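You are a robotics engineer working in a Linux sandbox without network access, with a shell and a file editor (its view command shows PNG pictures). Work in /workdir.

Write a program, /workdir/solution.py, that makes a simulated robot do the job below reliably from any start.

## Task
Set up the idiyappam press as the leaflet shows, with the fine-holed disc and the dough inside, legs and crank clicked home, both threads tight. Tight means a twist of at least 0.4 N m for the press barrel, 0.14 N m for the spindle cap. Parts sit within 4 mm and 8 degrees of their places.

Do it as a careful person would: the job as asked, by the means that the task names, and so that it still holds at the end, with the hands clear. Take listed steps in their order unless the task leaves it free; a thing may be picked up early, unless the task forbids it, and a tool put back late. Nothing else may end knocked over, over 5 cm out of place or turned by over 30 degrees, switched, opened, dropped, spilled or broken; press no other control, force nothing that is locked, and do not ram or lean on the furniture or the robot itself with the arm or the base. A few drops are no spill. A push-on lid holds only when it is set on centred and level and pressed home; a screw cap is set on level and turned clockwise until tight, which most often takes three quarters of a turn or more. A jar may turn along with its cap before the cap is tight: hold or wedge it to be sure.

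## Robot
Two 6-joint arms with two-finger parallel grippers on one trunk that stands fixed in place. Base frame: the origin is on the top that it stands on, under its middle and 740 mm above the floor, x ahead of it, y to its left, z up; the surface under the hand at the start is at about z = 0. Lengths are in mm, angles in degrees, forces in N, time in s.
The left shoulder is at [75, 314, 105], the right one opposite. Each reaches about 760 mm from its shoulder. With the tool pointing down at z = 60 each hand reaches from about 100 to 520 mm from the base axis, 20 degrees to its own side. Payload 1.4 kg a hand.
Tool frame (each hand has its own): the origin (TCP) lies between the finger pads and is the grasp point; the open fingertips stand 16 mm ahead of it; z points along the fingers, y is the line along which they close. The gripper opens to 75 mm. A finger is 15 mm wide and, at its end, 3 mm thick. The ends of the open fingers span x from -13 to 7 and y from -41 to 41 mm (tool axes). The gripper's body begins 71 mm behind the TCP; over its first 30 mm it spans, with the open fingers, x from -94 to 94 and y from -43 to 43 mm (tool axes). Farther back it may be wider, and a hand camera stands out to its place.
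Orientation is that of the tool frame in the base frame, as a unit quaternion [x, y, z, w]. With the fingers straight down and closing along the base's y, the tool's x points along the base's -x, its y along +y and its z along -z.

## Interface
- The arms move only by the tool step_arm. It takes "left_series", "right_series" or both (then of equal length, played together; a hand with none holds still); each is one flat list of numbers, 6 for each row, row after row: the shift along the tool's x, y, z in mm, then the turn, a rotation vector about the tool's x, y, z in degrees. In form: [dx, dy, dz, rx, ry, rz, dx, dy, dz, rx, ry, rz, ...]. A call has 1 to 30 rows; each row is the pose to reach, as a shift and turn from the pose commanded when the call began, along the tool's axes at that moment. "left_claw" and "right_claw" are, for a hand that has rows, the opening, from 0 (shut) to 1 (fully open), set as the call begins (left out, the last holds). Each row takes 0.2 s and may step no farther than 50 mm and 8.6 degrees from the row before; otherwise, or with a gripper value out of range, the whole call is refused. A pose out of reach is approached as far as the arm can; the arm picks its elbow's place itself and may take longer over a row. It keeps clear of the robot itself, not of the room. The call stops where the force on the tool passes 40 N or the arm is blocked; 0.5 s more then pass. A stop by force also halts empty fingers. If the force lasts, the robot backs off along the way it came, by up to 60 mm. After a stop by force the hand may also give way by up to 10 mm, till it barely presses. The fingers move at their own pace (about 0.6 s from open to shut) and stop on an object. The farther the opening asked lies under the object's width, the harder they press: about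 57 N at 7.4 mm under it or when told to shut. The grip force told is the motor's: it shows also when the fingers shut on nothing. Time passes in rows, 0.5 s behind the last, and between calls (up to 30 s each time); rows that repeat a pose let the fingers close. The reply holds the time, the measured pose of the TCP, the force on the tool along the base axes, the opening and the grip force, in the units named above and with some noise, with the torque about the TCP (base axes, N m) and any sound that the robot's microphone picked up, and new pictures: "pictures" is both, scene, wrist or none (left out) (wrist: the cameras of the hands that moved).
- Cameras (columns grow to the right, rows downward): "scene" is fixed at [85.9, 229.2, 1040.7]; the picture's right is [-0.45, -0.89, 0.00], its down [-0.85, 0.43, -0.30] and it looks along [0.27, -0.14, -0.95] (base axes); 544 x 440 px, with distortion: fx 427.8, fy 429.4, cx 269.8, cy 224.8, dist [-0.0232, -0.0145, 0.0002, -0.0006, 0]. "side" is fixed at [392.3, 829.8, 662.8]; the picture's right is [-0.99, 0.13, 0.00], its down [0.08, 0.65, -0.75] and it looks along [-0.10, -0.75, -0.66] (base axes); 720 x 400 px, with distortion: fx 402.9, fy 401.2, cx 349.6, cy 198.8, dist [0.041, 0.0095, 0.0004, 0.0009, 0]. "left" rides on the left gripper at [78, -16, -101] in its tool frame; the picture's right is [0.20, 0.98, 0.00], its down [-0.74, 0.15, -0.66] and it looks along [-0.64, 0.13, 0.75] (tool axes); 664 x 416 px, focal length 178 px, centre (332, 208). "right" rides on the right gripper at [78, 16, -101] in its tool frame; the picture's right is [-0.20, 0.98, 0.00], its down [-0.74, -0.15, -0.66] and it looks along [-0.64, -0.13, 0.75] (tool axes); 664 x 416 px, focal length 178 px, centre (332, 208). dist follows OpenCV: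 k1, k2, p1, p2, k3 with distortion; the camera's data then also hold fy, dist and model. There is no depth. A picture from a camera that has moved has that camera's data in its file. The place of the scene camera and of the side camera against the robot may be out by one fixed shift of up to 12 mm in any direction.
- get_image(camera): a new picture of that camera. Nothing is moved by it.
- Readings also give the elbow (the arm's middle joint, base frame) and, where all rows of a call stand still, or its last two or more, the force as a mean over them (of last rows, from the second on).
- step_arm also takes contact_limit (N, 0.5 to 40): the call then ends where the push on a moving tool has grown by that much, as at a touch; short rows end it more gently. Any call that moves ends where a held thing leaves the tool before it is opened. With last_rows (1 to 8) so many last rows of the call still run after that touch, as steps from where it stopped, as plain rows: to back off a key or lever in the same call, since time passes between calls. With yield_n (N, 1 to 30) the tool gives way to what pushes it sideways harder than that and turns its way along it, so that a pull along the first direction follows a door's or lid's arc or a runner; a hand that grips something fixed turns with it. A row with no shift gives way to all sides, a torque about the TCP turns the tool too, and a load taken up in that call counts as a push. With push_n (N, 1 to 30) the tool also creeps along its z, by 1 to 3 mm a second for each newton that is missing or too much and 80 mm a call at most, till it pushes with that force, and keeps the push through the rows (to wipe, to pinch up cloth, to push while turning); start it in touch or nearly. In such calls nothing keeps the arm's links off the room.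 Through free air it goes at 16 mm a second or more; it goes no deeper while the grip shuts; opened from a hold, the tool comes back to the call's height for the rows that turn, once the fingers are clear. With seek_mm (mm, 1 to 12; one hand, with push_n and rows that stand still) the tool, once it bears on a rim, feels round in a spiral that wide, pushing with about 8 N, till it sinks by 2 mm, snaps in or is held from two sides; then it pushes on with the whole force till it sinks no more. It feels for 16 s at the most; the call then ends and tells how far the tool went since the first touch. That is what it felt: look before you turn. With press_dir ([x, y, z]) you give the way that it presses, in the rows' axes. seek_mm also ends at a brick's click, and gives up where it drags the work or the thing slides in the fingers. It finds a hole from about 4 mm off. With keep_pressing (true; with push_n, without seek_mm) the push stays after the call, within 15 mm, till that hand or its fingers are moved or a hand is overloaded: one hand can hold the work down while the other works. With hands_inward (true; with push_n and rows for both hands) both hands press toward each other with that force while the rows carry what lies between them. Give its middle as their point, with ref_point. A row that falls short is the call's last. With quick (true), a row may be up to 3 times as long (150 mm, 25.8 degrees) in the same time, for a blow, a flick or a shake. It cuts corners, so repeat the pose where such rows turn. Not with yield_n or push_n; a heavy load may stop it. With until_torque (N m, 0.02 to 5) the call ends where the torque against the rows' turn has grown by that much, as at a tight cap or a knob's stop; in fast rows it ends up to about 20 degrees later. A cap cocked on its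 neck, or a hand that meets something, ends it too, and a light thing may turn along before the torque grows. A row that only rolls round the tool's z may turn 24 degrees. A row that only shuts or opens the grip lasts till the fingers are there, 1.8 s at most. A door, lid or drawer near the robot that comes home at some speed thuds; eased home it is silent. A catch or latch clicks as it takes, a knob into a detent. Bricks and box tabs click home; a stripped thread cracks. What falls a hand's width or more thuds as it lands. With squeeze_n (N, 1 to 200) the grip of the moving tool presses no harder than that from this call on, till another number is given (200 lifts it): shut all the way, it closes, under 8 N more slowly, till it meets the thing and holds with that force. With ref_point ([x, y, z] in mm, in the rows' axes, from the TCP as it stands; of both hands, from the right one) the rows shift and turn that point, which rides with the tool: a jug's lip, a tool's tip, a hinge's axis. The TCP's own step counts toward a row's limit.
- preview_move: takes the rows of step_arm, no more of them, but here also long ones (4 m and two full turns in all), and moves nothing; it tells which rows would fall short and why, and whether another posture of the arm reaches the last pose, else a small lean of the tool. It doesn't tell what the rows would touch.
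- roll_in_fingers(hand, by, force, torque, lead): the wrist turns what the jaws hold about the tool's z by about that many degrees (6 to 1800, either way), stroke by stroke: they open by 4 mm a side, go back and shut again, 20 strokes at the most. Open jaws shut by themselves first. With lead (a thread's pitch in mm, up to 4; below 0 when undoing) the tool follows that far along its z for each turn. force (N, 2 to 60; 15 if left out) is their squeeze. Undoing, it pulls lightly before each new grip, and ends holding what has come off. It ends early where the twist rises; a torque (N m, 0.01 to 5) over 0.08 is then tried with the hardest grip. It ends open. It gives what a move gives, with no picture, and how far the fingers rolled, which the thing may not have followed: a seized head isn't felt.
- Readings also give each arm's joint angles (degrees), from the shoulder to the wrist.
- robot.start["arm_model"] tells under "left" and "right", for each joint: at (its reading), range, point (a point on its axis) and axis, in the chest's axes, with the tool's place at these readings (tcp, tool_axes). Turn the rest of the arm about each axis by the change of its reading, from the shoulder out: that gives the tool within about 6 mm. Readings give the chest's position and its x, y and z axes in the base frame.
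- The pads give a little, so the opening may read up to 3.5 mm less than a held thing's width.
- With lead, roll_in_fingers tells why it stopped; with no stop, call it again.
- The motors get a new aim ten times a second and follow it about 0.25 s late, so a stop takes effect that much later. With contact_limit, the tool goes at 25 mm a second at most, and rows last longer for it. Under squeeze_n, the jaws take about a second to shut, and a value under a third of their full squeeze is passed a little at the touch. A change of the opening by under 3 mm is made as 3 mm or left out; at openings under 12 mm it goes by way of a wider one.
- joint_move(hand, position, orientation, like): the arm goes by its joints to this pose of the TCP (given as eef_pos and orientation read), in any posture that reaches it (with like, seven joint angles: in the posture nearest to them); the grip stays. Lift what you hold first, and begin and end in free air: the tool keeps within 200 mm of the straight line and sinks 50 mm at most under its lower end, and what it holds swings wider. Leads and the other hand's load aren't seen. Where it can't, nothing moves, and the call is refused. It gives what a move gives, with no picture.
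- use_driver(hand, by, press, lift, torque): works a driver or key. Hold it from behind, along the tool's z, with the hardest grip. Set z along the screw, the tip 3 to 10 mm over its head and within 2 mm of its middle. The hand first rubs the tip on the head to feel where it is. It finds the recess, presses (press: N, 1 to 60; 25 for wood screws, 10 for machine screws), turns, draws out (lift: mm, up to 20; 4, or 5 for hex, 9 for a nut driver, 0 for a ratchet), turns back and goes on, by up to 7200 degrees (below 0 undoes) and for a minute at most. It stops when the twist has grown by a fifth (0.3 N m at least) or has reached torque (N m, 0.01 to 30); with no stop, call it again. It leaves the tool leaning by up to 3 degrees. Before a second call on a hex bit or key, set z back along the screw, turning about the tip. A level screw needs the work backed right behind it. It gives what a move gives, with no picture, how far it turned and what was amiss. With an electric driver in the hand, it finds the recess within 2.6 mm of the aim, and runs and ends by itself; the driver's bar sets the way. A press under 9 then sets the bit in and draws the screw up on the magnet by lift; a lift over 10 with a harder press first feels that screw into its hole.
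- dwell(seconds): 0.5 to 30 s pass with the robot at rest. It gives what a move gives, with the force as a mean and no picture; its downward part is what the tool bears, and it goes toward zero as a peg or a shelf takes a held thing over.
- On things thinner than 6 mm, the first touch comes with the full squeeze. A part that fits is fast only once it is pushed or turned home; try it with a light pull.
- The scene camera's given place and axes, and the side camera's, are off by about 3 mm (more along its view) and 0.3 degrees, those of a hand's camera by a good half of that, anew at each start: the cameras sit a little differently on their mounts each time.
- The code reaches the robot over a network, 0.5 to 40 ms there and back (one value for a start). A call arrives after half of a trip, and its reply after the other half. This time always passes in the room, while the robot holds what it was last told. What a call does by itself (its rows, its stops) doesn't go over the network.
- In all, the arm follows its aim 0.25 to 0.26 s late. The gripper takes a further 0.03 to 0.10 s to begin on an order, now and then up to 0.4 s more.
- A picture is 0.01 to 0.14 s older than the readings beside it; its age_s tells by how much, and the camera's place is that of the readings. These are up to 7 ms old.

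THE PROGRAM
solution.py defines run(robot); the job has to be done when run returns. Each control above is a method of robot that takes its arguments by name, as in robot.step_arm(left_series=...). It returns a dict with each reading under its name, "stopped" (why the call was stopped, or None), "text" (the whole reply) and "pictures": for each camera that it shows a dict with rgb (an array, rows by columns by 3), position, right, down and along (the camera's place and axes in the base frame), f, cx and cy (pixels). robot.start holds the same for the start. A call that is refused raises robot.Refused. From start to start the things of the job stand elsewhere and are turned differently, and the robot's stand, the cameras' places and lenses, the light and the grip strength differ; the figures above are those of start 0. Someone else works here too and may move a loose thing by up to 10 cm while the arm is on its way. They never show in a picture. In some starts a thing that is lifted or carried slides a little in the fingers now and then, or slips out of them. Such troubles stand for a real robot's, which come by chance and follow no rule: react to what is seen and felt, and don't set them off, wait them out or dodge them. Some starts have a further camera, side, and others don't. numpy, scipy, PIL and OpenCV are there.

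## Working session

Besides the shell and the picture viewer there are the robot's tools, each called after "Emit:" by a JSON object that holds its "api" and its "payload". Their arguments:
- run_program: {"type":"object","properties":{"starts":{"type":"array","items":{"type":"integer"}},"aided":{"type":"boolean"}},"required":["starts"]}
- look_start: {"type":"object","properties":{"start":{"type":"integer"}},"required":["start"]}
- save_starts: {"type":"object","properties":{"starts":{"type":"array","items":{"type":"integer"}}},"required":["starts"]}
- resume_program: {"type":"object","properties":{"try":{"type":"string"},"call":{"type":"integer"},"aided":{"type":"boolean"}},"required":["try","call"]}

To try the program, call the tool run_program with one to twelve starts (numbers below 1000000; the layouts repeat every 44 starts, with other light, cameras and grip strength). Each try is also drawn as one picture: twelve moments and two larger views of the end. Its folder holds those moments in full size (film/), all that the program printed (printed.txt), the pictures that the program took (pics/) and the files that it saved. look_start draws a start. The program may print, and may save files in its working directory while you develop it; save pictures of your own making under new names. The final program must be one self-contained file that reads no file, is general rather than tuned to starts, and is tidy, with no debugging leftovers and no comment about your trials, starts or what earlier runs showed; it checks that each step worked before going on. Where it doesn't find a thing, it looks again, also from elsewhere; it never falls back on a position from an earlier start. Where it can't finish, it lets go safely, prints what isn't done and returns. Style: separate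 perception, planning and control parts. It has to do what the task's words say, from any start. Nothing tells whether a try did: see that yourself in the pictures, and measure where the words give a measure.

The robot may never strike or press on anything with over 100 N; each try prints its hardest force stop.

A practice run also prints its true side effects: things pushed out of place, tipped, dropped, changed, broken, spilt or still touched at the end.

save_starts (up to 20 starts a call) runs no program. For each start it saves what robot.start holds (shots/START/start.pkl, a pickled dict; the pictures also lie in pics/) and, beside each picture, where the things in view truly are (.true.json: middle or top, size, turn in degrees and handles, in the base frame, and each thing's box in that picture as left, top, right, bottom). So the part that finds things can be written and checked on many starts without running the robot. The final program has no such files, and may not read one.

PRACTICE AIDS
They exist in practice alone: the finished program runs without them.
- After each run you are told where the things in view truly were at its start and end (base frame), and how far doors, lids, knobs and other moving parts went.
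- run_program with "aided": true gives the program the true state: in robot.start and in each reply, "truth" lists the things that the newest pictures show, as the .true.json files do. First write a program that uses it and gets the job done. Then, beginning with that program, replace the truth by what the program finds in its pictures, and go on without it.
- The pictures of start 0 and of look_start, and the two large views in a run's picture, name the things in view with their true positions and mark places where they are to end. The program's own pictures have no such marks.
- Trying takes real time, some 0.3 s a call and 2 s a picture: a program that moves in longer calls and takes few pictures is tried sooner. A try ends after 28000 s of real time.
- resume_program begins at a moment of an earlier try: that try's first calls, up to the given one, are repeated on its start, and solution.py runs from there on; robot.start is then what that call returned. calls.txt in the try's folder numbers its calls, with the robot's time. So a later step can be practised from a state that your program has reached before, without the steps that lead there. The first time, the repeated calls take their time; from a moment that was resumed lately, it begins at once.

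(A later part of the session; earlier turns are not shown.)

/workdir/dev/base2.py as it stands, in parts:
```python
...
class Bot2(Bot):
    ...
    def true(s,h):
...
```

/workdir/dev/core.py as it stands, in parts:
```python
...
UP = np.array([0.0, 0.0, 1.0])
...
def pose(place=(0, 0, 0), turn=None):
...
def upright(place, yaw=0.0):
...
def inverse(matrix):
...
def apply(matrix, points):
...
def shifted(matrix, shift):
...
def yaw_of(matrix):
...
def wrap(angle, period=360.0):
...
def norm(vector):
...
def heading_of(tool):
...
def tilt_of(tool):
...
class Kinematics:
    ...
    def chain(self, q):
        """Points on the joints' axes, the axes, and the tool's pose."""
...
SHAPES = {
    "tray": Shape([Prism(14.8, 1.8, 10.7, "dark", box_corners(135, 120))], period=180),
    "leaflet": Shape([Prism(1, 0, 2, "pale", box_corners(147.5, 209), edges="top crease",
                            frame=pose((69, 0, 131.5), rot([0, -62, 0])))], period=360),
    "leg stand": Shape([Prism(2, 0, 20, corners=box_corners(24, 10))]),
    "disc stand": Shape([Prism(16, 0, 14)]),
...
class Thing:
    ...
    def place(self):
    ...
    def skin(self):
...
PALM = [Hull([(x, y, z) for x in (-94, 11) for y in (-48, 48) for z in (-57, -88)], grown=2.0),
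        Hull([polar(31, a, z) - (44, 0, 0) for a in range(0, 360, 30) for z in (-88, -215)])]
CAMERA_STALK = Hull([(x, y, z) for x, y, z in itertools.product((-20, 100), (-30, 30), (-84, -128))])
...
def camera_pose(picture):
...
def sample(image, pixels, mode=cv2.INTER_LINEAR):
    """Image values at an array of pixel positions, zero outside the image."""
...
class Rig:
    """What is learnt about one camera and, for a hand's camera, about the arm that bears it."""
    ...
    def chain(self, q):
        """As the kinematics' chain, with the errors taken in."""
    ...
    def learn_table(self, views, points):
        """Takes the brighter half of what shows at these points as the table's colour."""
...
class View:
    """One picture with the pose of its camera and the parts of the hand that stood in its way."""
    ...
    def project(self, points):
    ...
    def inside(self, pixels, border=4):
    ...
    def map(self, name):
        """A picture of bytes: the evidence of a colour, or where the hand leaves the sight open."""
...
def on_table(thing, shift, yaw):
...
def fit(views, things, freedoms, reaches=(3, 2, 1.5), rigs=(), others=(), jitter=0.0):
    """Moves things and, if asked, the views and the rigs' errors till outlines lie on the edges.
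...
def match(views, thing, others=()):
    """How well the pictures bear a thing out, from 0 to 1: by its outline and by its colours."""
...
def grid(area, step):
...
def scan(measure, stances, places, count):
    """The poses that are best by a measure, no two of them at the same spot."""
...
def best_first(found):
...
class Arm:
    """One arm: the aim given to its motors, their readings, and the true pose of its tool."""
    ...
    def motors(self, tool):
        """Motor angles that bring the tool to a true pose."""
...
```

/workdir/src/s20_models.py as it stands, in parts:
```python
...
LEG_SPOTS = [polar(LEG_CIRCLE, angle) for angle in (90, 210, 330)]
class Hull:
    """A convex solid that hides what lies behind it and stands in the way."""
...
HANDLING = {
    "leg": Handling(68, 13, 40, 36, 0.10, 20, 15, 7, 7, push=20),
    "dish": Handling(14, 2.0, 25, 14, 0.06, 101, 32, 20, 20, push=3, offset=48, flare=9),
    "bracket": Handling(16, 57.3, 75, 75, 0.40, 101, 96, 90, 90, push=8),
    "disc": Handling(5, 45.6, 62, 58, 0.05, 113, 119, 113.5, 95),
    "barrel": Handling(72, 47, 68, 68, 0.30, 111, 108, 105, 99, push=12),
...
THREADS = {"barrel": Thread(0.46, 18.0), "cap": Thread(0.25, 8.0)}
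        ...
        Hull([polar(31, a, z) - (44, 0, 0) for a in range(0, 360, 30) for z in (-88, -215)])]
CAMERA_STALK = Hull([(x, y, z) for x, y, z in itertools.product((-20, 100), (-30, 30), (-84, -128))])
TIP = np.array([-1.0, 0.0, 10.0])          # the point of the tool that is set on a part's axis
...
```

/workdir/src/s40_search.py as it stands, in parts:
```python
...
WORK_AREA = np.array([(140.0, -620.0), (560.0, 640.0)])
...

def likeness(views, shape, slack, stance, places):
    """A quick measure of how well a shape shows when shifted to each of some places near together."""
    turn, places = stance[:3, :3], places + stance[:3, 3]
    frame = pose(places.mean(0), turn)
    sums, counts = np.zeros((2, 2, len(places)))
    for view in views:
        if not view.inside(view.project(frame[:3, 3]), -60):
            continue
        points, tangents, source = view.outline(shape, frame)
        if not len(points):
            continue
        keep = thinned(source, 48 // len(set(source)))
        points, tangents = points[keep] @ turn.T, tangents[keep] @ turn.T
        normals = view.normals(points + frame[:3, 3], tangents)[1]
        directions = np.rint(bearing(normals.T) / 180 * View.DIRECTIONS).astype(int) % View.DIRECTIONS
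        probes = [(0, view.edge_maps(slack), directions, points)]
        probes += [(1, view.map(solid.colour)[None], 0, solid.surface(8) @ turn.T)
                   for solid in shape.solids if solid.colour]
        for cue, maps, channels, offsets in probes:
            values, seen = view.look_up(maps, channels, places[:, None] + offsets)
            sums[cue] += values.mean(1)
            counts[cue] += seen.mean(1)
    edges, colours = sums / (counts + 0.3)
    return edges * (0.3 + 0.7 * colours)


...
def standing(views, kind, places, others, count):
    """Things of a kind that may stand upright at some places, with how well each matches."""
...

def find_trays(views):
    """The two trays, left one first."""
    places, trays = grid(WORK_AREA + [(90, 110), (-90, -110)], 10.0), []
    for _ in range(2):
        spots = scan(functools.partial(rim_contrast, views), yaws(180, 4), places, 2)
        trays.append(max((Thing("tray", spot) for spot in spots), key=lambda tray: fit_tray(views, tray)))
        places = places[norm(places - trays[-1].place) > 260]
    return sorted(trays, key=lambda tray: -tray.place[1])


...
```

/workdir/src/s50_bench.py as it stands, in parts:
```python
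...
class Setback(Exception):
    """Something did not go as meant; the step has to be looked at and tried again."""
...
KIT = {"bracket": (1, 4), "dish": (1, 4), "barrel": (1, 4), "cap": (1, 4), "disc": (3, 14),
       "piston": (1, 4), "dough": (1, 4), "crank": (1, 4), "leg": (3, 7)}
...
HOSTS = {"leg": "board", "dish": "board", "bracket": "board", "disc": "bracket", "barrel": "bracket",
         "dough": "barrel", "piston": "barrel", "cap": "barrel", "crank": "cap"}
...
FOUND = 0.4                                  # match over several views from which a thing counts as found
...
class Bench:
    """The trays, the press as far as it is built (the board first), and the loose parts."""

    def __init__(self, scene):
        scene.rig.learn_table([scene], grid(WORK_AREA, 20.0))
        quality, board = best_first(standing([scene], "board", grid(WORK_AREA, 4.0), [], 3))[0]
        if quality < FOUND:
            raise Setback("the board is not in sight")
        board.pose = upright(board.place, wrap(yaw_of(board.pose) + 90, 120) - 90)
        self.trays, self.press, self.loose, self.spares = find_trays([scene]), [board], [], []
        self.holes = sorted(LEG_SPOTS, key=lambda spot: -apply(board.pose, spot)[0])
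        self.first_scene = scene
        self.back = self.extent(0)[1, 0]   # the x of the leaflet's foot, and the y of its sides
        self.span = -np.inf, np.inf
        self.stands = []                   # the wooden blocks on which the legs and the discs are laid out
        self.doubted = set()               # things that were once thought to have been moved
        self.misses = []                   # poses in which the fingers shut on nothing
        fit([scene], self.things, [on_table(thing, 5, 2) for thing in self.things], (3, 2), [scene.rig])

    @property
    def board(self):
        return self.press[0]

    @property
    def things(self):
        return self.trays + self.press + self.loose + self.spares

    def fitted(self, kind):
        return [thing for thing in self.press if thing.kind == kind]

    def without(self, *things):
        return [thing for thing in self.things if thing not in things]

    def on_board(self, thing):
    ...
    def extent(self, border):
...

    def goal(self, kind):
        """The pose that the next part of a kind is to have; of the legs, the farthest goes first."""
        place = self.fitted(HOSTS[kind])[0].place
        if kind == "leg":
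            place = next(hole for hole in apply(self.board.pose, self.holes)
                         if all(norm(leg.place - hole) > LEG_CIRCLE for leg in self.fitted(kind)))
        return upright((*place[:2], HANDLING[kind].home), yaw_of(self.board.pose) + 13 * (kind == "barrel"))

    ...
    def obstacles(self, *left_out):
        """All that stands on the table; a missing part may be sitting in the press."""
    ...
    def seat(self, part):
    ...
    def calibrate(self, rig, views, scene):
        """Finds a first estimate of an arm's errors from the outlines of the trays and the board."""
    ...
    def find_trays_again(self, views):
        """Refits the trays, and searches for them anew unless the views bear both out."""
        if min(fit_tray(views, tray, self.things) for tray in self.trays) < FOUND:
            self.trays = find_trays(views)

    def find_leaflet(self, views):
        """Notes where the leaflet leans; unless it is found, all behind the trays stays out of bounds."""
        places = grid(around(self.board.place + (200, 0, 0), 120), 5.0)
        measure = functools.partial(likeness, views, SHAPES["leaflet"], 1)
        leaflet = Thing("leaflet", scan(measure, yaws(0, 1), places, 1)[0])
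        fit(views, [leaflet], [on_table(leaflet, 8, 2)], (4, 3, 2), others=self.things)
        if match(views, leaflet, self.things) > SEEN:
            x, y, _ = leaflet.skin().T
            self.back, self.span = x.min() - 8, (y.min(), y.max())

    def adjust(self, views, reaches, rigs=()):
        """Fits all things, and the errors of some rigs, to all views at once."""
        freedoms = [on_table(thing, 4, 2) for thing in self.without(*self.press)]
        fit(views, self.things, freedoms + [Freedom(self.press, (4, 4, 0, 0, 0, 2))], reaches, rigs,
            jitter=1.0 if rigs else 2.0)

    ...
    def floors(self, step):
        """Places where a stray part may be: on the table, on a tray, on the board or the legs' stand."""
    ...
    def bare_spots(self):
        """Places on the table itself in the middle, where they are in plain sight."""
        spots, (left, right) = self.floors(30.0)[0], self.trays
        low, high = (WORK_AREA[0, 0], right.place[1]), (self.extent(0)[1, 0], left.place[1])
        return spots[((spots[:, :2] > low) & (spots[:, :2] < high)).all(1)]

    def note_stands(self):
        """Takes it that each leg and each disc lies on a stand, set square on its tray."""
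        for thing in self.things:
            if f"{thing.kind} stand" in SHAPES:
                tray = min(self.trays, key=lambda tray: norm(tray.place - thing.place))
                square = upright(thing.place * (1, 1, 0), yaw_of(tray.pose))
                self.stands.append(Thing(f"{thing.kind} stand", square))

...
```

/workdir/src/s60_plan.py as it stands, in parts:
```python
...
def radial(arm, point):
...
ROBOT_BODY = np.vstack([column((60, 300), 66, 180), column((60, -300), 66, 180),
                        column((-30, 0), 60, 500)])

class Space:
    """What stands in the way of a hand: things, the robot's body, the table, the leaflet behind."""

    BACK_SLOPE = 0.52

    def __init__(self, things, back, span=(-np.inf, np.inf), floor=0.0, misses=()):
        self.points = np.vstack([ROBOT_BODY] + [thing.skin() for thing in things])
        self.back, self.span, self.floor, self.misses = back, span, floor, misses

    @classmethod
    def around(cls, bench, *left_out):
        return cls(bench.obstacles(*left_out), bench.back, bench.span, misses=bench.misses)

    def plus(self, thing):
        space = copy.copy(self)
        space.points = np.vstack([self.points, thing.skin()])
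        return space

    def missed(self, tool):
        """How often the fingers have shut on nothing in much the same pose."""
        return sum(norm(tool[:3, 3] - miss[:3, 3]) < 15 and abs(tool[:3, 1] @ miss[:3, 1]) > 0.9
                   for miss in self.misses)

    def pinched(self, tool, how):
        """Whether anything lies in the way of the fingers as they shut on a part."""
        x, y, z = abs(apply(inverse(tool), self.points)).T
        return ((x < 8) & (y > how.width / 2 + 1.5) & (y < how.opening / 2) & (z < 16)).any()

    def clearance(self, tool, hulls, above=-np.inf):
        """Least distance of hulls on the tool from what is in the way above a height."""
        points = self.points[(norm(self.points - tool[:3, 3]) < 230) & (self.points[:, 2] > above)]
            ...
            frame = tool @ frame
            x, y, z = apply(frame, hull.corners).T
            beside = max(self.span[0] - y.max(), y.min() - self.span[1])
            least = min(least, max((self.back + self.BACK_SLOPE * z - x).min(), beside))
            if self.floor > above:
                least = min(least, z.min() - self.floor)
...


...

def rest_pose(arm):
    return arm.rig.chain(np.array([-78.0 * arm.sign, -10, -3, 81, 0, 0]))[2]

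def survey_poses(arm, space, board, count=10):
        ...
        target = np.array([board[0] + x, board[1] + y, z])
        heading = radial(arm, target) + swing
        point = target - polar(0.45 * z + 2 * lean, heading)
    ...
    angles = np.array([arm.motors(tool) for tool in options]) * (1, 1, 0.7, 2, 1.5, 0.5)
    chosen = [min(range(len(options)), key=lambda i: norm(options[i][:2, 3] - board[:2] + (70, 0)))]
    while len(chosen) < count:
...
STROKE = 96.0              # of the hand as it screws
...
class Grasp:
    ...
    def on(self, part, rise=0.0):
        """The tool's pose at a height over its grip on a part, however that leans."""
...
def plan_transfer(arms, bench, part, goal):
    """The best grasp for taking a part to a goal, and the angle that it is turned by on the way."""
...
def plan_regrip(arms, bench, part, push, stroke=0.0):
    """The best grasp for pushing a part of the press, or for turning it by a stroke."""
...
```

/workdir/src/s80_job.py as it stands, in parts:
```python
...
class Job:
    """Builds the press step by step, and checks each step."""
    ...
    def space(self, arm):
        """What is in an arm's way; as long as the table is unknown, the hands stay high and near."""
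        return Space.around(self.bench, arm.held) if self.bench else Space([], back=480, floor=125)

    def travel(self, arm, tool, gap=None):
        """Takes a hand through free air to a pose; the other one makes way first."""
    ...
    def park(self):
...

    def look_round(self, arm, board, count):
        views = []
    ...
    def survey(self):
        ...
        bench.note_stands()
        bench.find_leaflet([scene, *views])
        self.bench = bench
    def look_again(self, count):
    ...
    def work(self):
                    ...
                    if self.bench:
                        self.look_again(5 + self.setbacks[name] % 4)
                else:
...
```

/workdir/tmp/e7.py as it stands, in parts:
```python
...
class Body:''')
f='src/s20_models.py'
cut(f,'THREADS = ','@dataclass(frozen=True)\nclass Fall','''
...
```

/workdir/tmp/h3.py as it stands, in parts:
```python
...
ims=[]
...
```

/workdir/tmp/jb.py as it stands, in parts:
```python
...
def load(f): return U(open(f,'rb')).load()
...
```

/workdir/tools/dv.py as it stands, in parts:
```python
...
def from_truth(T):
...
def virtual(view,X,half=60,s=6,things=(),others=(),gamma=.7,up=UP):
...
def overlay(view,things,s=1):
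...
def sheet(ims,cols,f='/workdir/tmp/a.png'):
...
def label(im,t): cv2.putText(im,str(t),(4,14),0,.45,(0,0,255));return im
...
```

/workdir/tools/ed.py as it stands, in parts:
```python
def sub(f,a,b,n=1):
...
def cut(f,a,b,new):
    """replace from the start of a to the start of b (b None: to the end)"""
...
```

View /workdir/tmp/a.png

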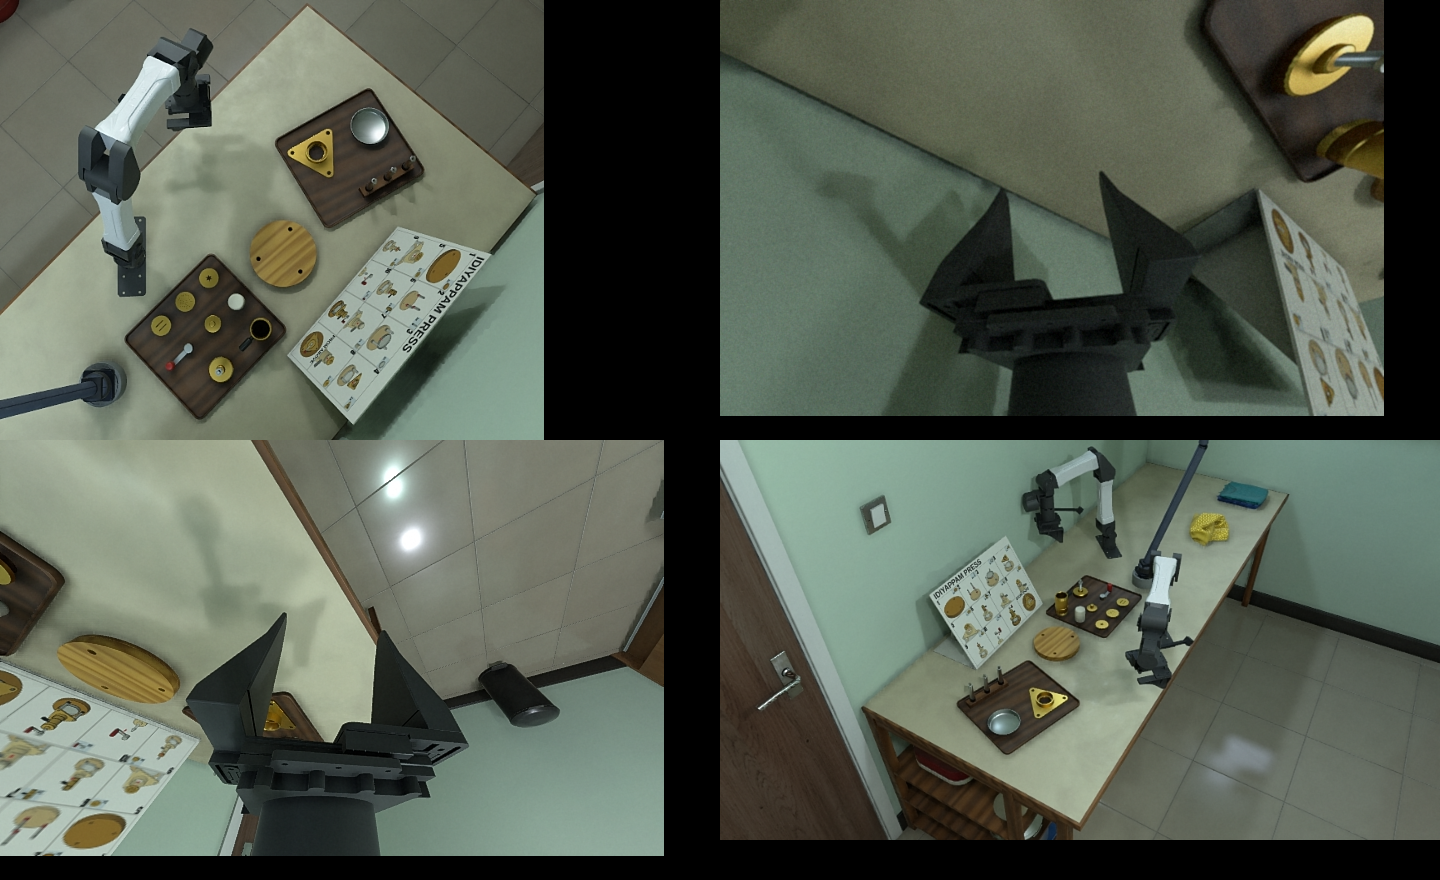

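```bash
cd /workdir && export OMP_NUM_THREADS=1 && cat > tmp/k2.py <<'E'
import sys;sys.path.insert(0,'tmp')
from jb import *
import os
L=[]
for s in sorted(os.listdir('shots'),key=int):
    S=pickle.load(open(f'shots/{s}/start.pkl','rb'))
    if 'side' not in S['pictures']: continue
    p=S['pictures']['side'];v=View(p,Rig(camera_pose(p)))
    for h in ('left','right'):
        T=pose(S[h+'_eef_pos'],Rotation.from_quat(S[h+'_orientation']).as_matrix());c=apply(T,(60,0,-100))
        if v.inside(v.project(c),60):
            d=(c-v.eye)/norm(c-v.eye);L.append((norm(c-v.eye)/abs(d@T[:3,1])**2,s,h,v,T))
L.sort(key=lambda e:e[0]);ims=[]
for q,s,h,v,T in L[:6]:
    c=apply(T,(10,0,-90));im=virtual(v,c,130,1.6,gamma=.55)
    z=c-v.eye;D=norm(z);z=z/D;x=np.cross(z,UP);x/=norm(x);y=np.cross(z,x)
    for P,col in ((CAMERA_STALK.corners,(255,0,255)),(np.array([(78,-16 if h=='left' else 16,-101),(0,0,0)]),(0,0,255)),(PALM[0].corners,(0,255,0))):
        w=apply(T,P)-v.eye
        for a in np.c_[w@x,w@y]/(w@z)[:,None]*D*1.6+208: cv2.circle(im,(int(a[0]),int(a[1])),2,col,-1)
    ims.append(label(im,f'{s} {h} {D:.0f}'))
sheet(ims,3)
E
python tmp/k2.py
```

```text
(no output)
```

View /workdir/tmp/a.png

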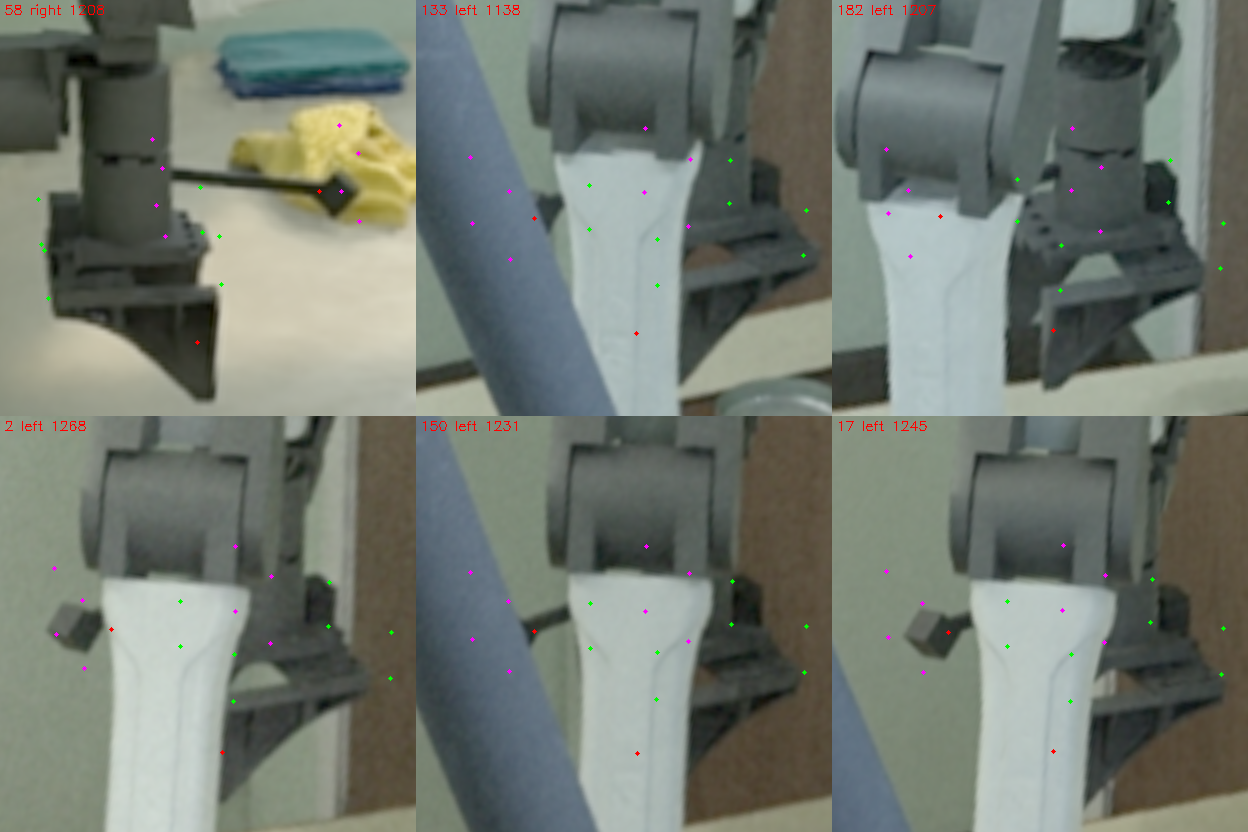

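```bash
cd /workdir && export OMP_NUM_THREADS=1 && cp -r src tmp/src_041 && cat > tmp/k3.py <<'E'
"""leaflet from the start's scene picture, any yaw"""
import sys;sys.path.insert(0,'tmp')
from jb import *
import os
def truth(s):
    T={}
    for f in glob.glob(f'shots/{s}/pics/*.true.json'):
        L=json.load(open(f));L=L if isinstance(L,list) else next(v for v in L.values() if isinstance(v,list))
        for t in L: T[t['name'],tuple(t['centre'])]=t
    return list(T.values())
if __name__=='__main__':
  ims=[];t0=time.time()
  for s in sorted(os.listdir('shots'),key=int)[int(sys.argv[1])::int(sys.argv[2])]:
    p=pickle.load(open(f'shots/{s}/start.pkl','rb'))['pictures']['scene'];v=View(p,Rig(camera_pose(p)))
    T=truth(s);b=[t for t in T if t['name']=='round press board'];B=np.r_[b[0]['centre'][:2],0] if b else np.zeros(3)
    v.rig.learn_table([v],grid(np.array([(100,-400),(400,400)]),20.))
    places=grid(np.array([(250,-450),(700,450)]),8.0)
    out=[]
    for spot in scan(functools.partial(likeness,[v],SHAPES['leaflet'],2),[upright((0,0,0),a) for a in range(-60,61,3)],places,3):
        th=Thing('leaflet',spot);fit([v],[th],[on_table(th,8,2)],(4,3,2));out.append((match([v],th),th))
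    out=best_first(out);th=out[0][1]
    vis=v.inside(v.project(th.skin())).mean()
    print(s,'q %.2f'%out[0][0],th.place[:2].round(),round(yaw_of(th.pose),1),'board in it',apply(inverse(th.pose),B)[:2].round(),'vis %.2f'%vis)
    ims.append(label(overlay(v,[th]),s))
  print(time.time()-t0);sheet([cv2.resize(i,None,fx=.6,fy=.6) for i in ims[:20]],5)
E
timeout 570 python tmp/k3.py 0 4
```

```text
0 q 0.41 [536.  56.] 1.1 board in it [-176.   22.] vis 1.00
4 q 0.41 [482.  91.] 0.2 board in it [-185.   31.] vis 1.00
8 q 0.44 [535.  69.] 1.2 board in it [-171.    2.] vis 0.96
12 q 0.41 [ 535. -151.] 0.4 board in it [-215.    7.] vis 1.00
16 q 0.57 [ 529. -110.] 1.0 board in it [-218.   -1.] vis 0.97
27 q 0.50 [586. 198.] -45.3 board in it [-169.  -42.] vis 1.00
61 q 0.62 [538. 170.] 0.3 board in it [-201.   -7.] vis 1.00
88 q 0.56 [520.  56.] -0.0 board in it [-161.   18.] vis 1.00
92 q 0.42 [473.  84.] 3.0 board in it [-174.   46.] vis 1.00
96 q 0.46 [524.  63.] -0.1 board in it [-160.    4.] vis 1.00
100 q 0.42 [ 516. -143.] -3.4 board in it [-197.  -14.] vis 1.00
104 q 0.57 [ 533. -120.] 0.5 board in it [-222.    7.] vis 0.97
115 q 0.49 [578. 191.] -43.6 board in it [-170.  -26.] vis 1.00
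135 q 0.48 [528. 101.] -0.9 board in it [-181. -144.] vis 0.87
139 q 0.42 [540. 192.] 2.5 board in it [-184.  -14.] vis 1.00
143 q 0.57 [534. 178.] -0.2 board in it [-226.  -27.] vis 1.00
147 q 0.48 [539. 181.] -0.1 board in it [-234.  -18.] vis 1.00
151 q 0.47 [522.  86.] -0.3 board in it [-168.    2.] vis 1.00
178 q 0.46 [563. 130.] 0.1 board in it [-232.   38.] vis 1.00
182 q 0.58 [466. 122.] 0.4 board in it [-195.    8.] vis 1.00
186 q 0.48 [ 516. -162.] 0.0 board in it [-193.   17.] vis 1.00
299.26024079322815
```

View /workdir/tmp/a.png

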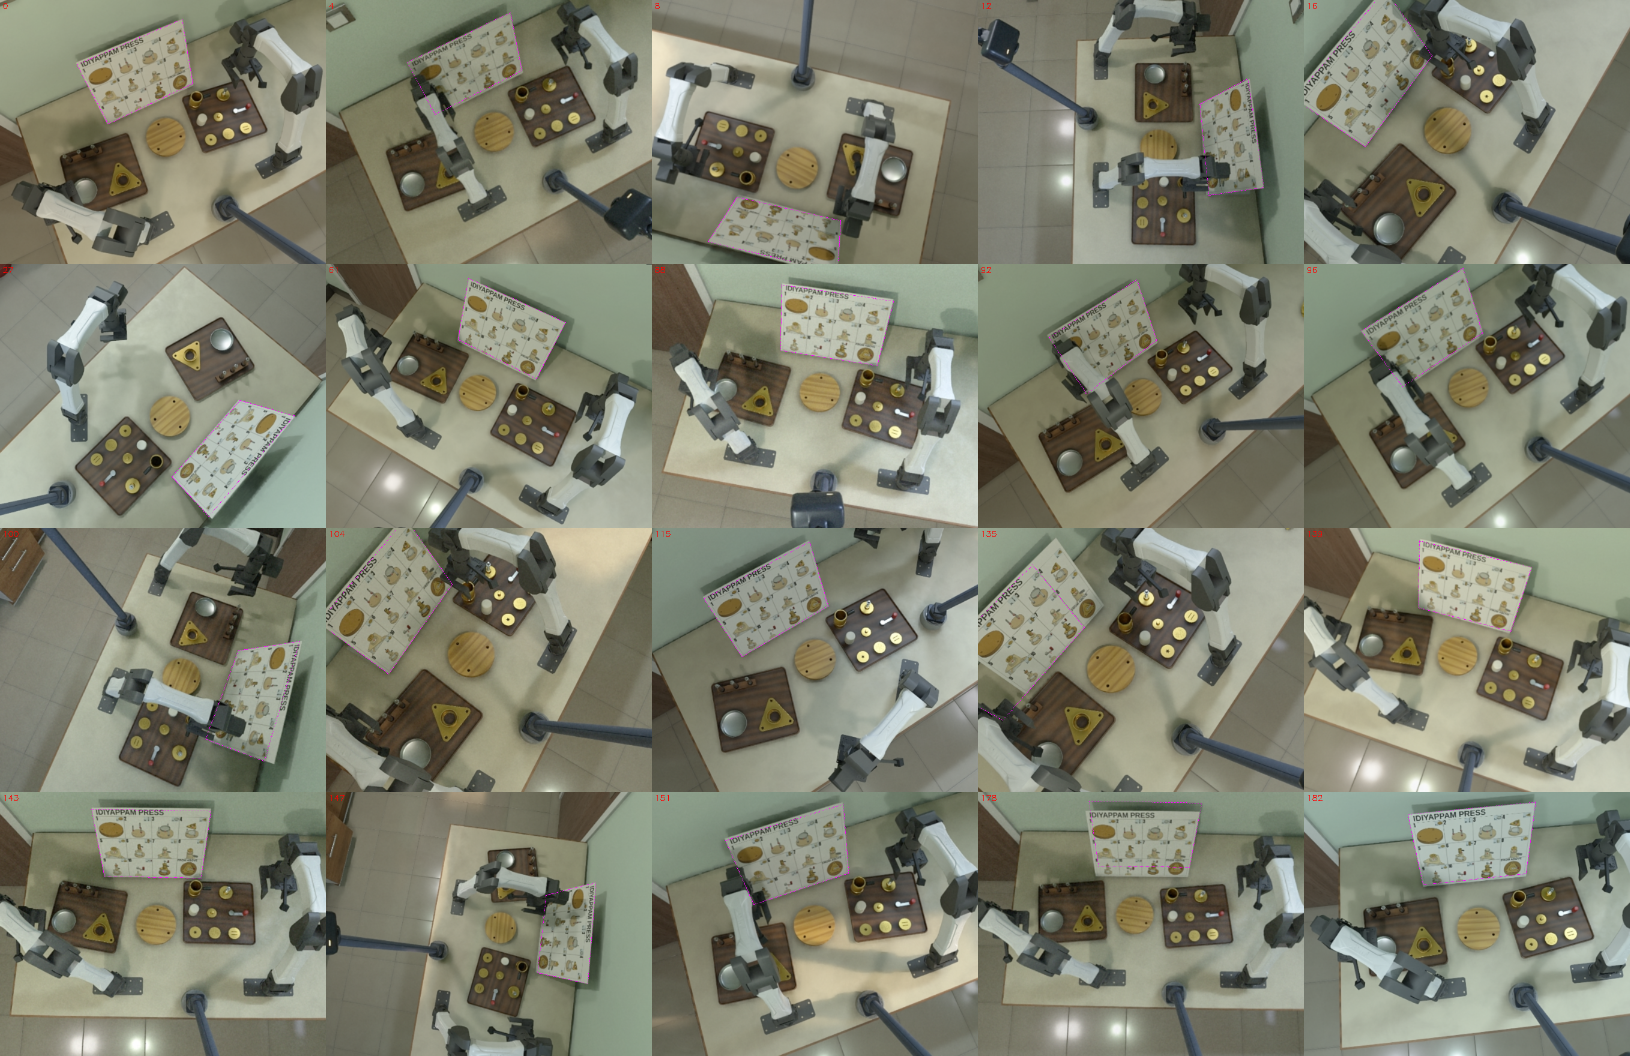

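```bash
cd /workdir && export OMP_NUM_THREADS=1 && grep -n "WORK_AREA\|extent(\|around(\|self.arms\|\.back\b\|\.span" src/*.py | cut -c1-150; cat > tmp/k4.py <<'E'
import sys;sys.path.insert(0,'tmp')
from jb import *
ims=[]
for s,P in ((27,upright((586,198,0),-45.3)),(0,upright((536,56,0),1)),(182,upright((466,122,0),0))):
    p=pickle.load(open(f'shots/{s}/start.pkl','rb'))['pictures']['scene'];v=View(p,Rig(camera_pose(p)));im=overlay(v,[])
    for x in (-500,-400,100,150,200,250):
        for y in range(-900,900,10):
            a=v.project(apply(P,(x,y,0)));cv2.circle(im,(int(a[0]),int(a[1])),0,(255,0,255) if x%100 else (0,0,255),-1)
    ims.append(im)
sheet(ims,3)
E
python tmp/k4.py
```

```text
src/s40_search.py:5:WORK_AREA = np.array([(140.0, -620.0), (560.0, 640.0)])
src/s40_search.py:13:def around(place, radius):
src/s40_search.py:149:    places, trays = grid(WORK_AREA + [(90, 110), (-90, -110)], 10.0), []
src/s50_bench.py:28:        scene.rig.learn_table([scene], grid(WORK_AREA, 20.0))
src/s50_bench.py:29:        quality, board = best_first(standing([scene], "board", grid(WORK_AREA, 4.0), [], 3))[0]
src/s50_bench.py:36:        self.back = self.extent(0)[1, 0]   # the x of the leaflet's foot, and the y of its sides
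src/s50_bench.py:37:        self.span = -np.inf, np.inf
src/s50_bench.py:64:    def extent(self, border):
src/s50_bench.py:101:        table = grid(WORK_AREA, 20.0)
src/s50_bench.py:129:        places = grid(around(self.board.place + (200, 0, 0), 120), 5.0)
src/s50_bench.py:135:            self.back, self.span = x.min() - 8, (y.min(), y.max())
src/s50_bench.py:148:        places = grid(self.extent(100), step)
src/s50_bench.py:159:        low, high = (WORK_AREA[0, 0], right.place[1]), (self.extent(0)[1, 0], left.place[1])
src/s50_bench.py:173:            count, trays = self.missing(kind) + 2, grid(self.extent(20), 4.0) + KIT[kind][1] * UP
src/s50_bench.py:197:            found = standing(views, "board", grid(around(self.board.place, 130), 4.0), [], 3)
src/s60_plan.py:43:        self.back, self.span, self.floor, self.misses = back, span, floor, misses
src/s60_plan.py:46:    def around(cls, bench, *left_out):
src/s60_plan.py:47:        return cls(bench.obstacles(*left_out), bench.back, bench.span, misses=bench.misses)
src/s60_plan.py:71:            beside = max(self.span[0] - y.max(), y.min() - self.span[1])
src/s60_plan.py:72:            least = min(least, max((self.back + self.BACK_SLOPE * z - x).min(), beside))
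src/s60_plan.py:222:    space = Space.around(bench, part)
src/s60_plan.py:313:    fall, space = FALLS[part.kind], Space.around(bench, part)
src/s70_control.py:252:        self.arms = [Arm(self, name) for name in ("left", "right")]
src/s70_control.py:260:        for arm in self.arms:
src/s80_job.py:15:        self.arms, self.bench = self.body.arms, None
src/s80_job.py:24:        return Space.around(self.bench, arm.held) if self.bench else Space([], back=480, floor=125)
src/s80_job.py:57:        for arm in self.arms:
src/s80_job.py:64:        for arm in self.arms:
src/s80_job.py:68:        rigs = [scene.rig] + [arm.rig for arm in self.arms]
src/s80_job.py:79:        views = [view for arm in self.arms for view in self.look_round(arm, self.bench.board, count)]
src/s80_job.py:204:        grasp = plan_regrip(self.arms, self.bench, above, 0.0)
src/s80_job.py:221:        grasp, turn = plan_transfer(self.arms, self.bench, part, self.bench.goal(kind))
src/s80_job.py:227:        grasp, end = plan_righting(self.arms, self.bench, part)
src/s80_job.py:240:        grasp = plan_regrip(self.arms, self.bench, part, thread.push, STROKE)
```

View /workdir/tmp/a.png

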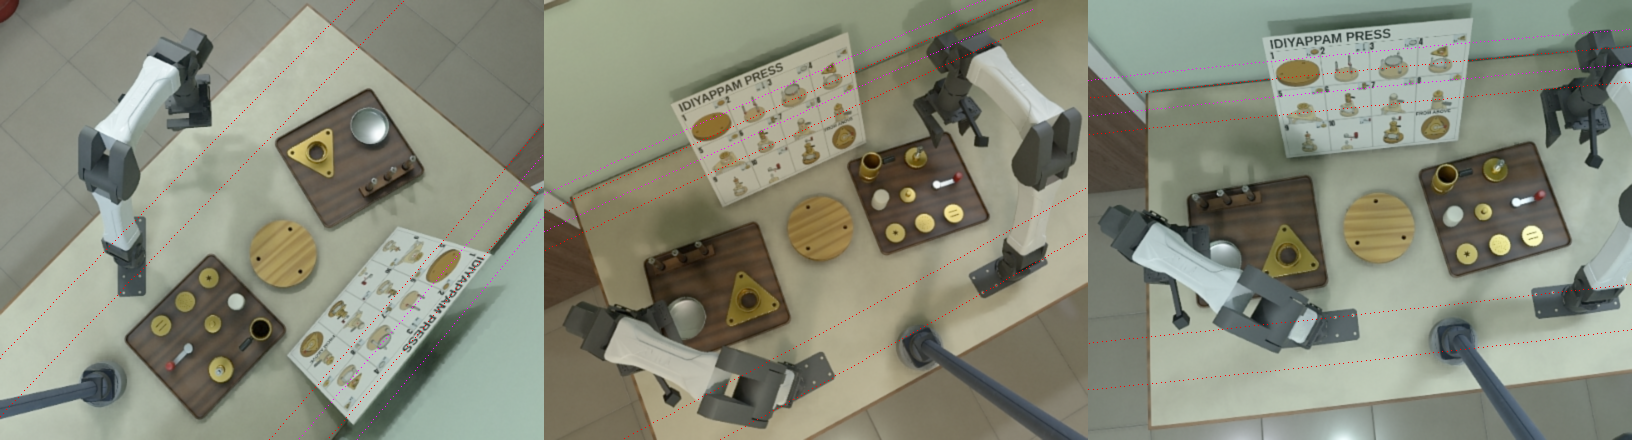

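```bash
cd /workdir && export OMP_NUM_THREADS=1 && python - <<'E'
import sys;sys.path.insert(0,'tools')
from ed import *
S='src/s40_search.py'
cut(S,'WORK_AREA = np.array','def likeness(','''def grid(area, step, frame=np.eye(4)):
    """Places on the table between two corners, which are given in a frame."""
    (x0, y0), (x1, y1) = area
    return apply(frame, np.mgrid[x0:x1:step, y0:y1:step, 0:1].reshape(3, -1).T)


''')
cut(S,'def find_trays(views):','''    for _ in range(2):''','''def find_leaflet(views, places, turns, others=()):
    """The leaflet, whose x runs from the middle of its foot to the wall, and how well it matches."""
    measure, found = functools.partial(likeness, views, SHAPES["leaflet"], 2), []
    for spot in scan(measure, [upright((0, 0, 0), turn) for turn in turns], places, 3):
        leaflet = Thing("leaflet", spot)
        fit(views, [leaflet], [on_table(leaflet, 8, 2)], (4, 3, 2), others=others)
        found.append((match(views, leaflet, others), leaflet))
    return best_first(found)[0]


def find_trays(views, frame):
    """The two trays on either side of a frame, in the order of its y."""
    places, trays = grid(((-120, -450), (120, 450)), 10.0, frame), []
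''')
sub(S,'''    return sorted(trays, key=lambda tray: -tray.place[1])''','''    return sorted(trays, key=lambda tray: tray.place @ frame[:3, 1])''')
B='src/s50_bench.py'
cut(B,'''    def __init__(self, scene):''','''        self.stands = []''','''    def __init__(self, scene, leaflet):
        self.leaflet, self.first_scene = leaflet, scene
        self.table = grid(((-400, -600), (20, 600)), 20.0, leaflet.pose)
        scene.rig.learn_table([scene], self.table)
        places = grid(((-380, -400), (-40, 400)), 4.0, leaflet.pose)
        quality, board = best_first(standing([scene], "board", places, [], 3))[0]
        if quality < FOUND:
            raise Setback("the board is not in sight")
        square = yaw_of(leaflet.pose) - 90
        board.pose = upright(board.place, square + wrap(yaw_of(board.pose) - square, 120))
        self.press, self.loose, self.spares = [board], [], []
        self.trays = find_trays([scene], self.frame)
        self.holes = sorted(LEG_SPOTS, key=lambda spot: -apply(board.pose, spot) @ self.frame[:3, 0])
''')
sub(B,'''    @property
    def things(self):''','''    @property
    def frame(self):
        """At the board, with x toward the wall."""
        return upright(self.board.place, yaw_of(self.leaflet.pose))

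    @property
    def things(self):''')
cut(B,'''    def extent(self, border):''','''    def goal(self''','''    def area(self, border, step):
        """Places over the trays and the board, and over a border round them."""
        points = np.vstack([thing.skin() for thing in (*self.trays, self.board)])
        points = apply(inverse(self.frame), points)[:, :2]
        return grid((points.min(0) - border, points.max(0) + border), step, self.frame)

''')
sub(B,'''        table = grid(WORK_AREA, 20.0)
        rig.learn_table(views, table[sample(scene.map("pale"), scene.project(table)) > 128])
''','''        rig.learn_table(views, self.table[sample(scene.map("pale"), scene.project(self.table)) > 128])
''')
sub(B,'''            self.trays = find_trays(views)
''','''            self.trays = find_trays(views, self.frame)
''')
cut(B,'''    def find_leaflet(self, views):''','''    def adjust(self''','''    def find_leaflet_again(self, views):
        places = grid(((100, -120), (300, 120)), 6.0, self.frame)
        self.leaflet = find_leaflet(views, places, [yaw_of(self.frame)], self.things)[1]

''')
sub(B,'grid(self.extent(100), step)','self.area(100, step)')
cut(B,'''        spots, (left, right) = self.floors(30.0)''','''    def note_stands''','''        spots = self.floors(30.0)[0]
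        right, left = (tray.place @ self.frame[:3, 1] for tray in self.trays)
        across = spots @ self.frame[:3, 1]
        return spots[(across > right) & (across < left) & (spots[:, 0] > 140)]

''')
sub(B,'grid(self.extent(20), 4.0)','self.area(20, 4.0)')
sub(B,'grid(around(self.board.place, 130), 4.0)','grid(((-130, -130), (130, 130)), 4.0, self.frame)')
P='src/s60_plan.py'
cut(P,'''class Space:''','''    def plus(self''','''class Space:
    """What stands in the way of a hand: things, the robot's body, the table, the leaflet, the wall."""

    LEAFLET_SLOPE, WALL = 0.52, 160.0

    def __init__(self, things, leaflet, half_width=210.0, floor=0.0, misses=()):
        self.points = np.vstack([ROBOT_BODY] + [thing.skin() for thing in things])
        self.to_leaflet, self.half_width = inverse(leaflet), half_width
        self.floor, self.misses = floor, misses

    @classmethod
    def around(cls, bench, *left_out):
        return cls(bench.obstacles(*left_out), bench.leaflet.pose, misses=bench.misses)

    @classmethod
    def before(cls, leaflet):
        """As long as the table is unknown, the hands stay high and well in front of the leaflet."""
        return cls([], leaflet.pose @ pose((-30, 0, 0)), np.inf, floor=125)

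''')
cut(P,'''            x, y, z = apply(frame, hull.corners).T''','''            if self.floor > above''','''            x, y, z = apply(self.to_leaflet @ frame, hull.corners).T
            beside = max(y.min(), -y.max()) - self.half_width
            least = min(least, max((self.LEAFLET_SLOPE * z - x).min() - 8, beside), self.WALL - x.max())
''')
cut(P,'''def rest_pose(arm):''','''        heading = radial(arm, target) + swing''','''def has_room(arm, leaflet):
    """Whether an arm stands far enough from the wall to swing past it."""
    return apply(inverse(leaflet.pose), arm.kinematics.base)[0] < -200


def rest_pose(arm):
    return arm.rig.chain(np.array([-78.0 * arm.sign, -10, -3, 81, 0, 0]))[2]


def survey_poses(arm, space, frame, count):
    """Poses from which a hand sees the board and the trays, with its joints as varied as can be."""
    options = []
    for x, y, swing, (z, lean) in itertools.product((-60, 0, 60), range(-330, 331, 55), (-50, 0, 50),
                                                    ((165, 0), (230, 0), (165, 28))):
        target = apply(frame, (x, y, z))
''')
sub(P,'''    chosen = [min(range(len(options)), key=lambda i: norm(options[i][:2, 3] - board[:2] + (70, 0)))]''','''    chosen = [norm(np.array(options)[:, :2, 3] - apply(frame, (-70, 0, 0))[:2]).argmin()]''')
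J='src/s80_job.py'
sub(J,'''        self.arms, self.bench = self.body.arms, None
''','''        self.arms = []                     # those that have room to work
        self.leaflet, self.bench = None, None
''')
cut(J,'''        """What is in an arm's way; as long''','''    def travel(''','''        return Space.around(self.bench, arm.held) if self.bench else Space.before(self.leaflet)

''')
cut(J,'''    def look_round(self, arm, board, count):''','''        rigs = [scene.rig]''','''    def look_round(self, arm, bench, count):
        views = []
        for tool in survey_poses(arm, self.space(arm), bench.frame, count):
            self.travel(arm, tool, Arm.OPENING)
            views.append(arm.view())
        self.park()
        return views

    def clear_the_view(self):
        """Learns from the leaflet where the wall is, and takes the arms that have room to their rest."""
        scene = self.body.scene()
        scene.rig.learn_table([scene], grid(((100, -400), (400, 400)), 20.0))
        places = grid(((250, -450), (700, 450)), 8.0)
        self.leaflet = find_leaflet([scene], places, range(-60, 61, 3))[1]
        self.arms = [arm for arm in self.body.arms if has_room(arm, self.leaflet)]
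        for arm in self.arms:
            if arm.adrift:
                arm.aim = arm.motors(shifted(arm.tool, 15 * UP))
            self.travel(arm, rest_pose(arm))
            self.out = None

    def survey(self):
        """Finds the things, and by them the errors of the cameras and the arms."""
        self.clear_the_view()
        scene = self.body.scene()
        bench, views = Bench(scene, self.leaflet), []
        for arm in self.arms:
            taken = self.look_round(arm, bench, 20 // len(self.arms) + self.setbacks.total())
            bench.calibrate(arm.rig, taken, scene)
            views += taken
''')
sub(J,'bench.find_leaflet([scene, *views])','bench.find_leaflet_again([scene, *views])')
sub(J,'''        views = [view for arm in self.arms for view in self.look_round(arm, self.bench.board, count)]''','''        views = [view for arm in self.arms
                 for view in self.look_round(arm, self.bench, count // len(self.arms))]''')
sub(J,'self.look_again(5 + self.setbacks[name] % 4)','self.look_again(10 + 2 * (self.setbacks[name] % 4))')
sub('src/s20_models.py','''CAMERA_STALK = Hull([(x, y, z) for x, y, z in itertools.product((-20, 100), (-30, 30), (-84, -128))])''','''CAMERA_STALK = Hull([(x, y, z) for x, z in ((-20, -98), (-20, -120), (85, -90), (104, -109), (85, -128))
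                     for y in (-31, 31)])''')
E
python tools/build.py; sed -i '/^core.Bench.back/d' tmp/jb.py; cat >> tmp/jb.py <<'E'
def true_bench(s,P,arms=('left','right')):
    """a job with the true things of a saved start"""
    T={}
    for f in glob.glob(f'/workdir/shots/{s}/pics/*.true.json'):
        L=json.load(open(f));L=L if isinstance(L,list) else next(v for v in L.values() if isinstance(v,list))
        for t in L: T[t['name'],tuple(t['centre'])]=t
    S=pickle.load(open(f'/workdir/shots/{s}/start.pkl','rb'))
    class R: start=S
    j=Job(R);p=S['pictures']['scene'];v=View(p,Rig(camera_pose(p)));b=Bench(v,Thing('leaflet',P));th=from_truth(T.values())
    off=[t for t in th if t.kind=='board'][0].place-b.board.place
    for t in b.things: t.pose=shifted(t.pose,off)
    b.loose=[t for t in th if t.kind in KIT and (t.kind!='disc' or 'fine' in t.name)];b.spares=[t for t in th if t.kind=='disc' and 'fine' not in t.name]
    b.note_stands();j.bench=b;j.arms=[a for a in j.body.arms if has_room(a,b.leaflet)];j.leaflet=b.leaflet
    return j
E
cat > tmp/k5.py <<'E'
import sys;sys.path.insert(0,'tmp')
from jb import *
j=true_bench(27,upright((586,198,0),-45.3));B=j.bench
print([(t.kind,t.place.round().tolist(),round(yaw_of(t.pose))) for t in B.things],[a.name for a in j.arms])
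pickle.dump((j.arms and None,B),open('/dev/null','wb'))
print([(apply(t,TIP).round().tolist(),round(heading_of(t)),round(tilt_of(t))) for t in survey_poses(j.arms[0],Space.before(j.leaflet),B.frame,20)])
for k in ['leg']*3+list(HOSTS)[1:]:
    p=min([t for t in B.loose if t.kind==k],key=lambda t:t.place[0]);d=norm((p.place-j.arms[0].kinematics.base)[:2])
    try: g,turn=plan_transfer(j.arms,B,p,B.goal(k));print(k,round(d),'tilt',g.tilt,'swing',round(g.heading-radial(g.arm,p.place)),'turn',round(turn),g.side,g.arm.motors(g.on(p)).round())
    except Setback: print(k,round(d),' NONE')
    p.pose=B.goal(k);B.seat(p)
    if k in THREADS:
        try: g=plan_regrip(j.arms,B,p,THREADS[k].push,STROKE);print('  screw',g.tilt)
        except Setback: print('  (NONE)')
        p.pose=upright((*p.place[:2],HANDLING[k].home))
E
python tmp/k5.py
```

```text
[('tray', [242.0, 101.0, -0.0], 43), ('tray', [619.0, 532.0, -0.0], 28), ('board', [437.0, 289.0, 0.0], -139), ('dish', [675.0, 608.0, 4.0], -152), ('bracket', [536.0, 545.0, 4.0], -152), ('disc', [195.0, 182.0, 14.0], -137), ('dough', [320.0, 176.0, 4.0], -137), ('piston', [260.0, 126.0, 4.0], -137), ('leg', [757.0, 495.0, 7.0], -152), ('leg', [709.0, 469.0, 7.0], -152), ('leg', [660.0, 444.0, 7.0], -152), ('barrel', [376.0, 112.0, 4.0], -137), ('cap', [277.0, 20.0, 4.0], -137), ('crank', [201.0, 72.0, 4.0], -137), ('disc', [253.0, 236.0, 14.0], -137), ('disc', [136.0, 128.0, 14.0], -137)] ['left']
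[([402.0, 517.0, 165.0], -32, 28), ([302.0, 423.0, 165.0], -45, 28), ([511.0, 509.0, 165.0], 25, 28), ([376.0, 417.0, 165.0], -39, 14), ([507.0, 378.0, 165.0], -47, 30), ([373.0, 383.0, 230.0], 15, 20), ([507.0, 379.0, 165.0], 10, 28), ([386.0, 348.0, 165.0], 8, 28), ([484.0, 379.0, 165.0], 68, 26), ([292.0, 322.0, 230.0], 5, 22), ([483.0, 320.0, 165.0], 3, 16), ([338.0, 258.0, 165.0], -79, 28), ([307.0, 237.0, 165.0], 49, 10), ([302.0, 245.0, 165.0], -76, 12), ([399.0, 223.0, 165.0], 54, 28), ([332.0, 196.0, 165.0], -21, 6), ([248.0, 194.0, 165.0], -29, 28), ([250.0, 77.0, 165.0], 12, 10), ([204.0, 77.0, 165.0], -57, 6), ([240.0, 84.0, 165.0], 21, 28)]
leg 617 tilt 43 swing 0 turn -36 1 [ 13.  51. -42.  37.   0.   0.]
leg 671 tilt 55 swing 0 turn -53 1 [ 15.  55. -42.  21.  -0.  -0.]
leg 724  NONE
dish 688  NONE
bracket 535 tilt 22 swing 0 turn 13 1 [ 27.  52. -39.  54.  -0.  -0.]
disc 179 tilt 4 swing -45 turn 84 1 [-47. -13.  47.  52.   3.  39.]
barrel 368 tilt 16 swing 15 turn 11 1 [-31.  15.   5.  54.  -4. -15.]
  screw 25
dough 288 tilt 25 swing 0 turn 24 1 [-25.  -9.  39.  35.  -0.   0.]
piston 265 tilt 19 swing 0 turn 39 1 [-41.  -7.  42.  35.   0.  -0.]
cap 354 tilt 19 swing 0 turn 51 1 [-52.  13.  23.  35.   0.   0.]
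  screw 28
crank 268 tilt 34 swing 75 turn -2 1 [-72.   2.  37.  50. -34. -88.]
```

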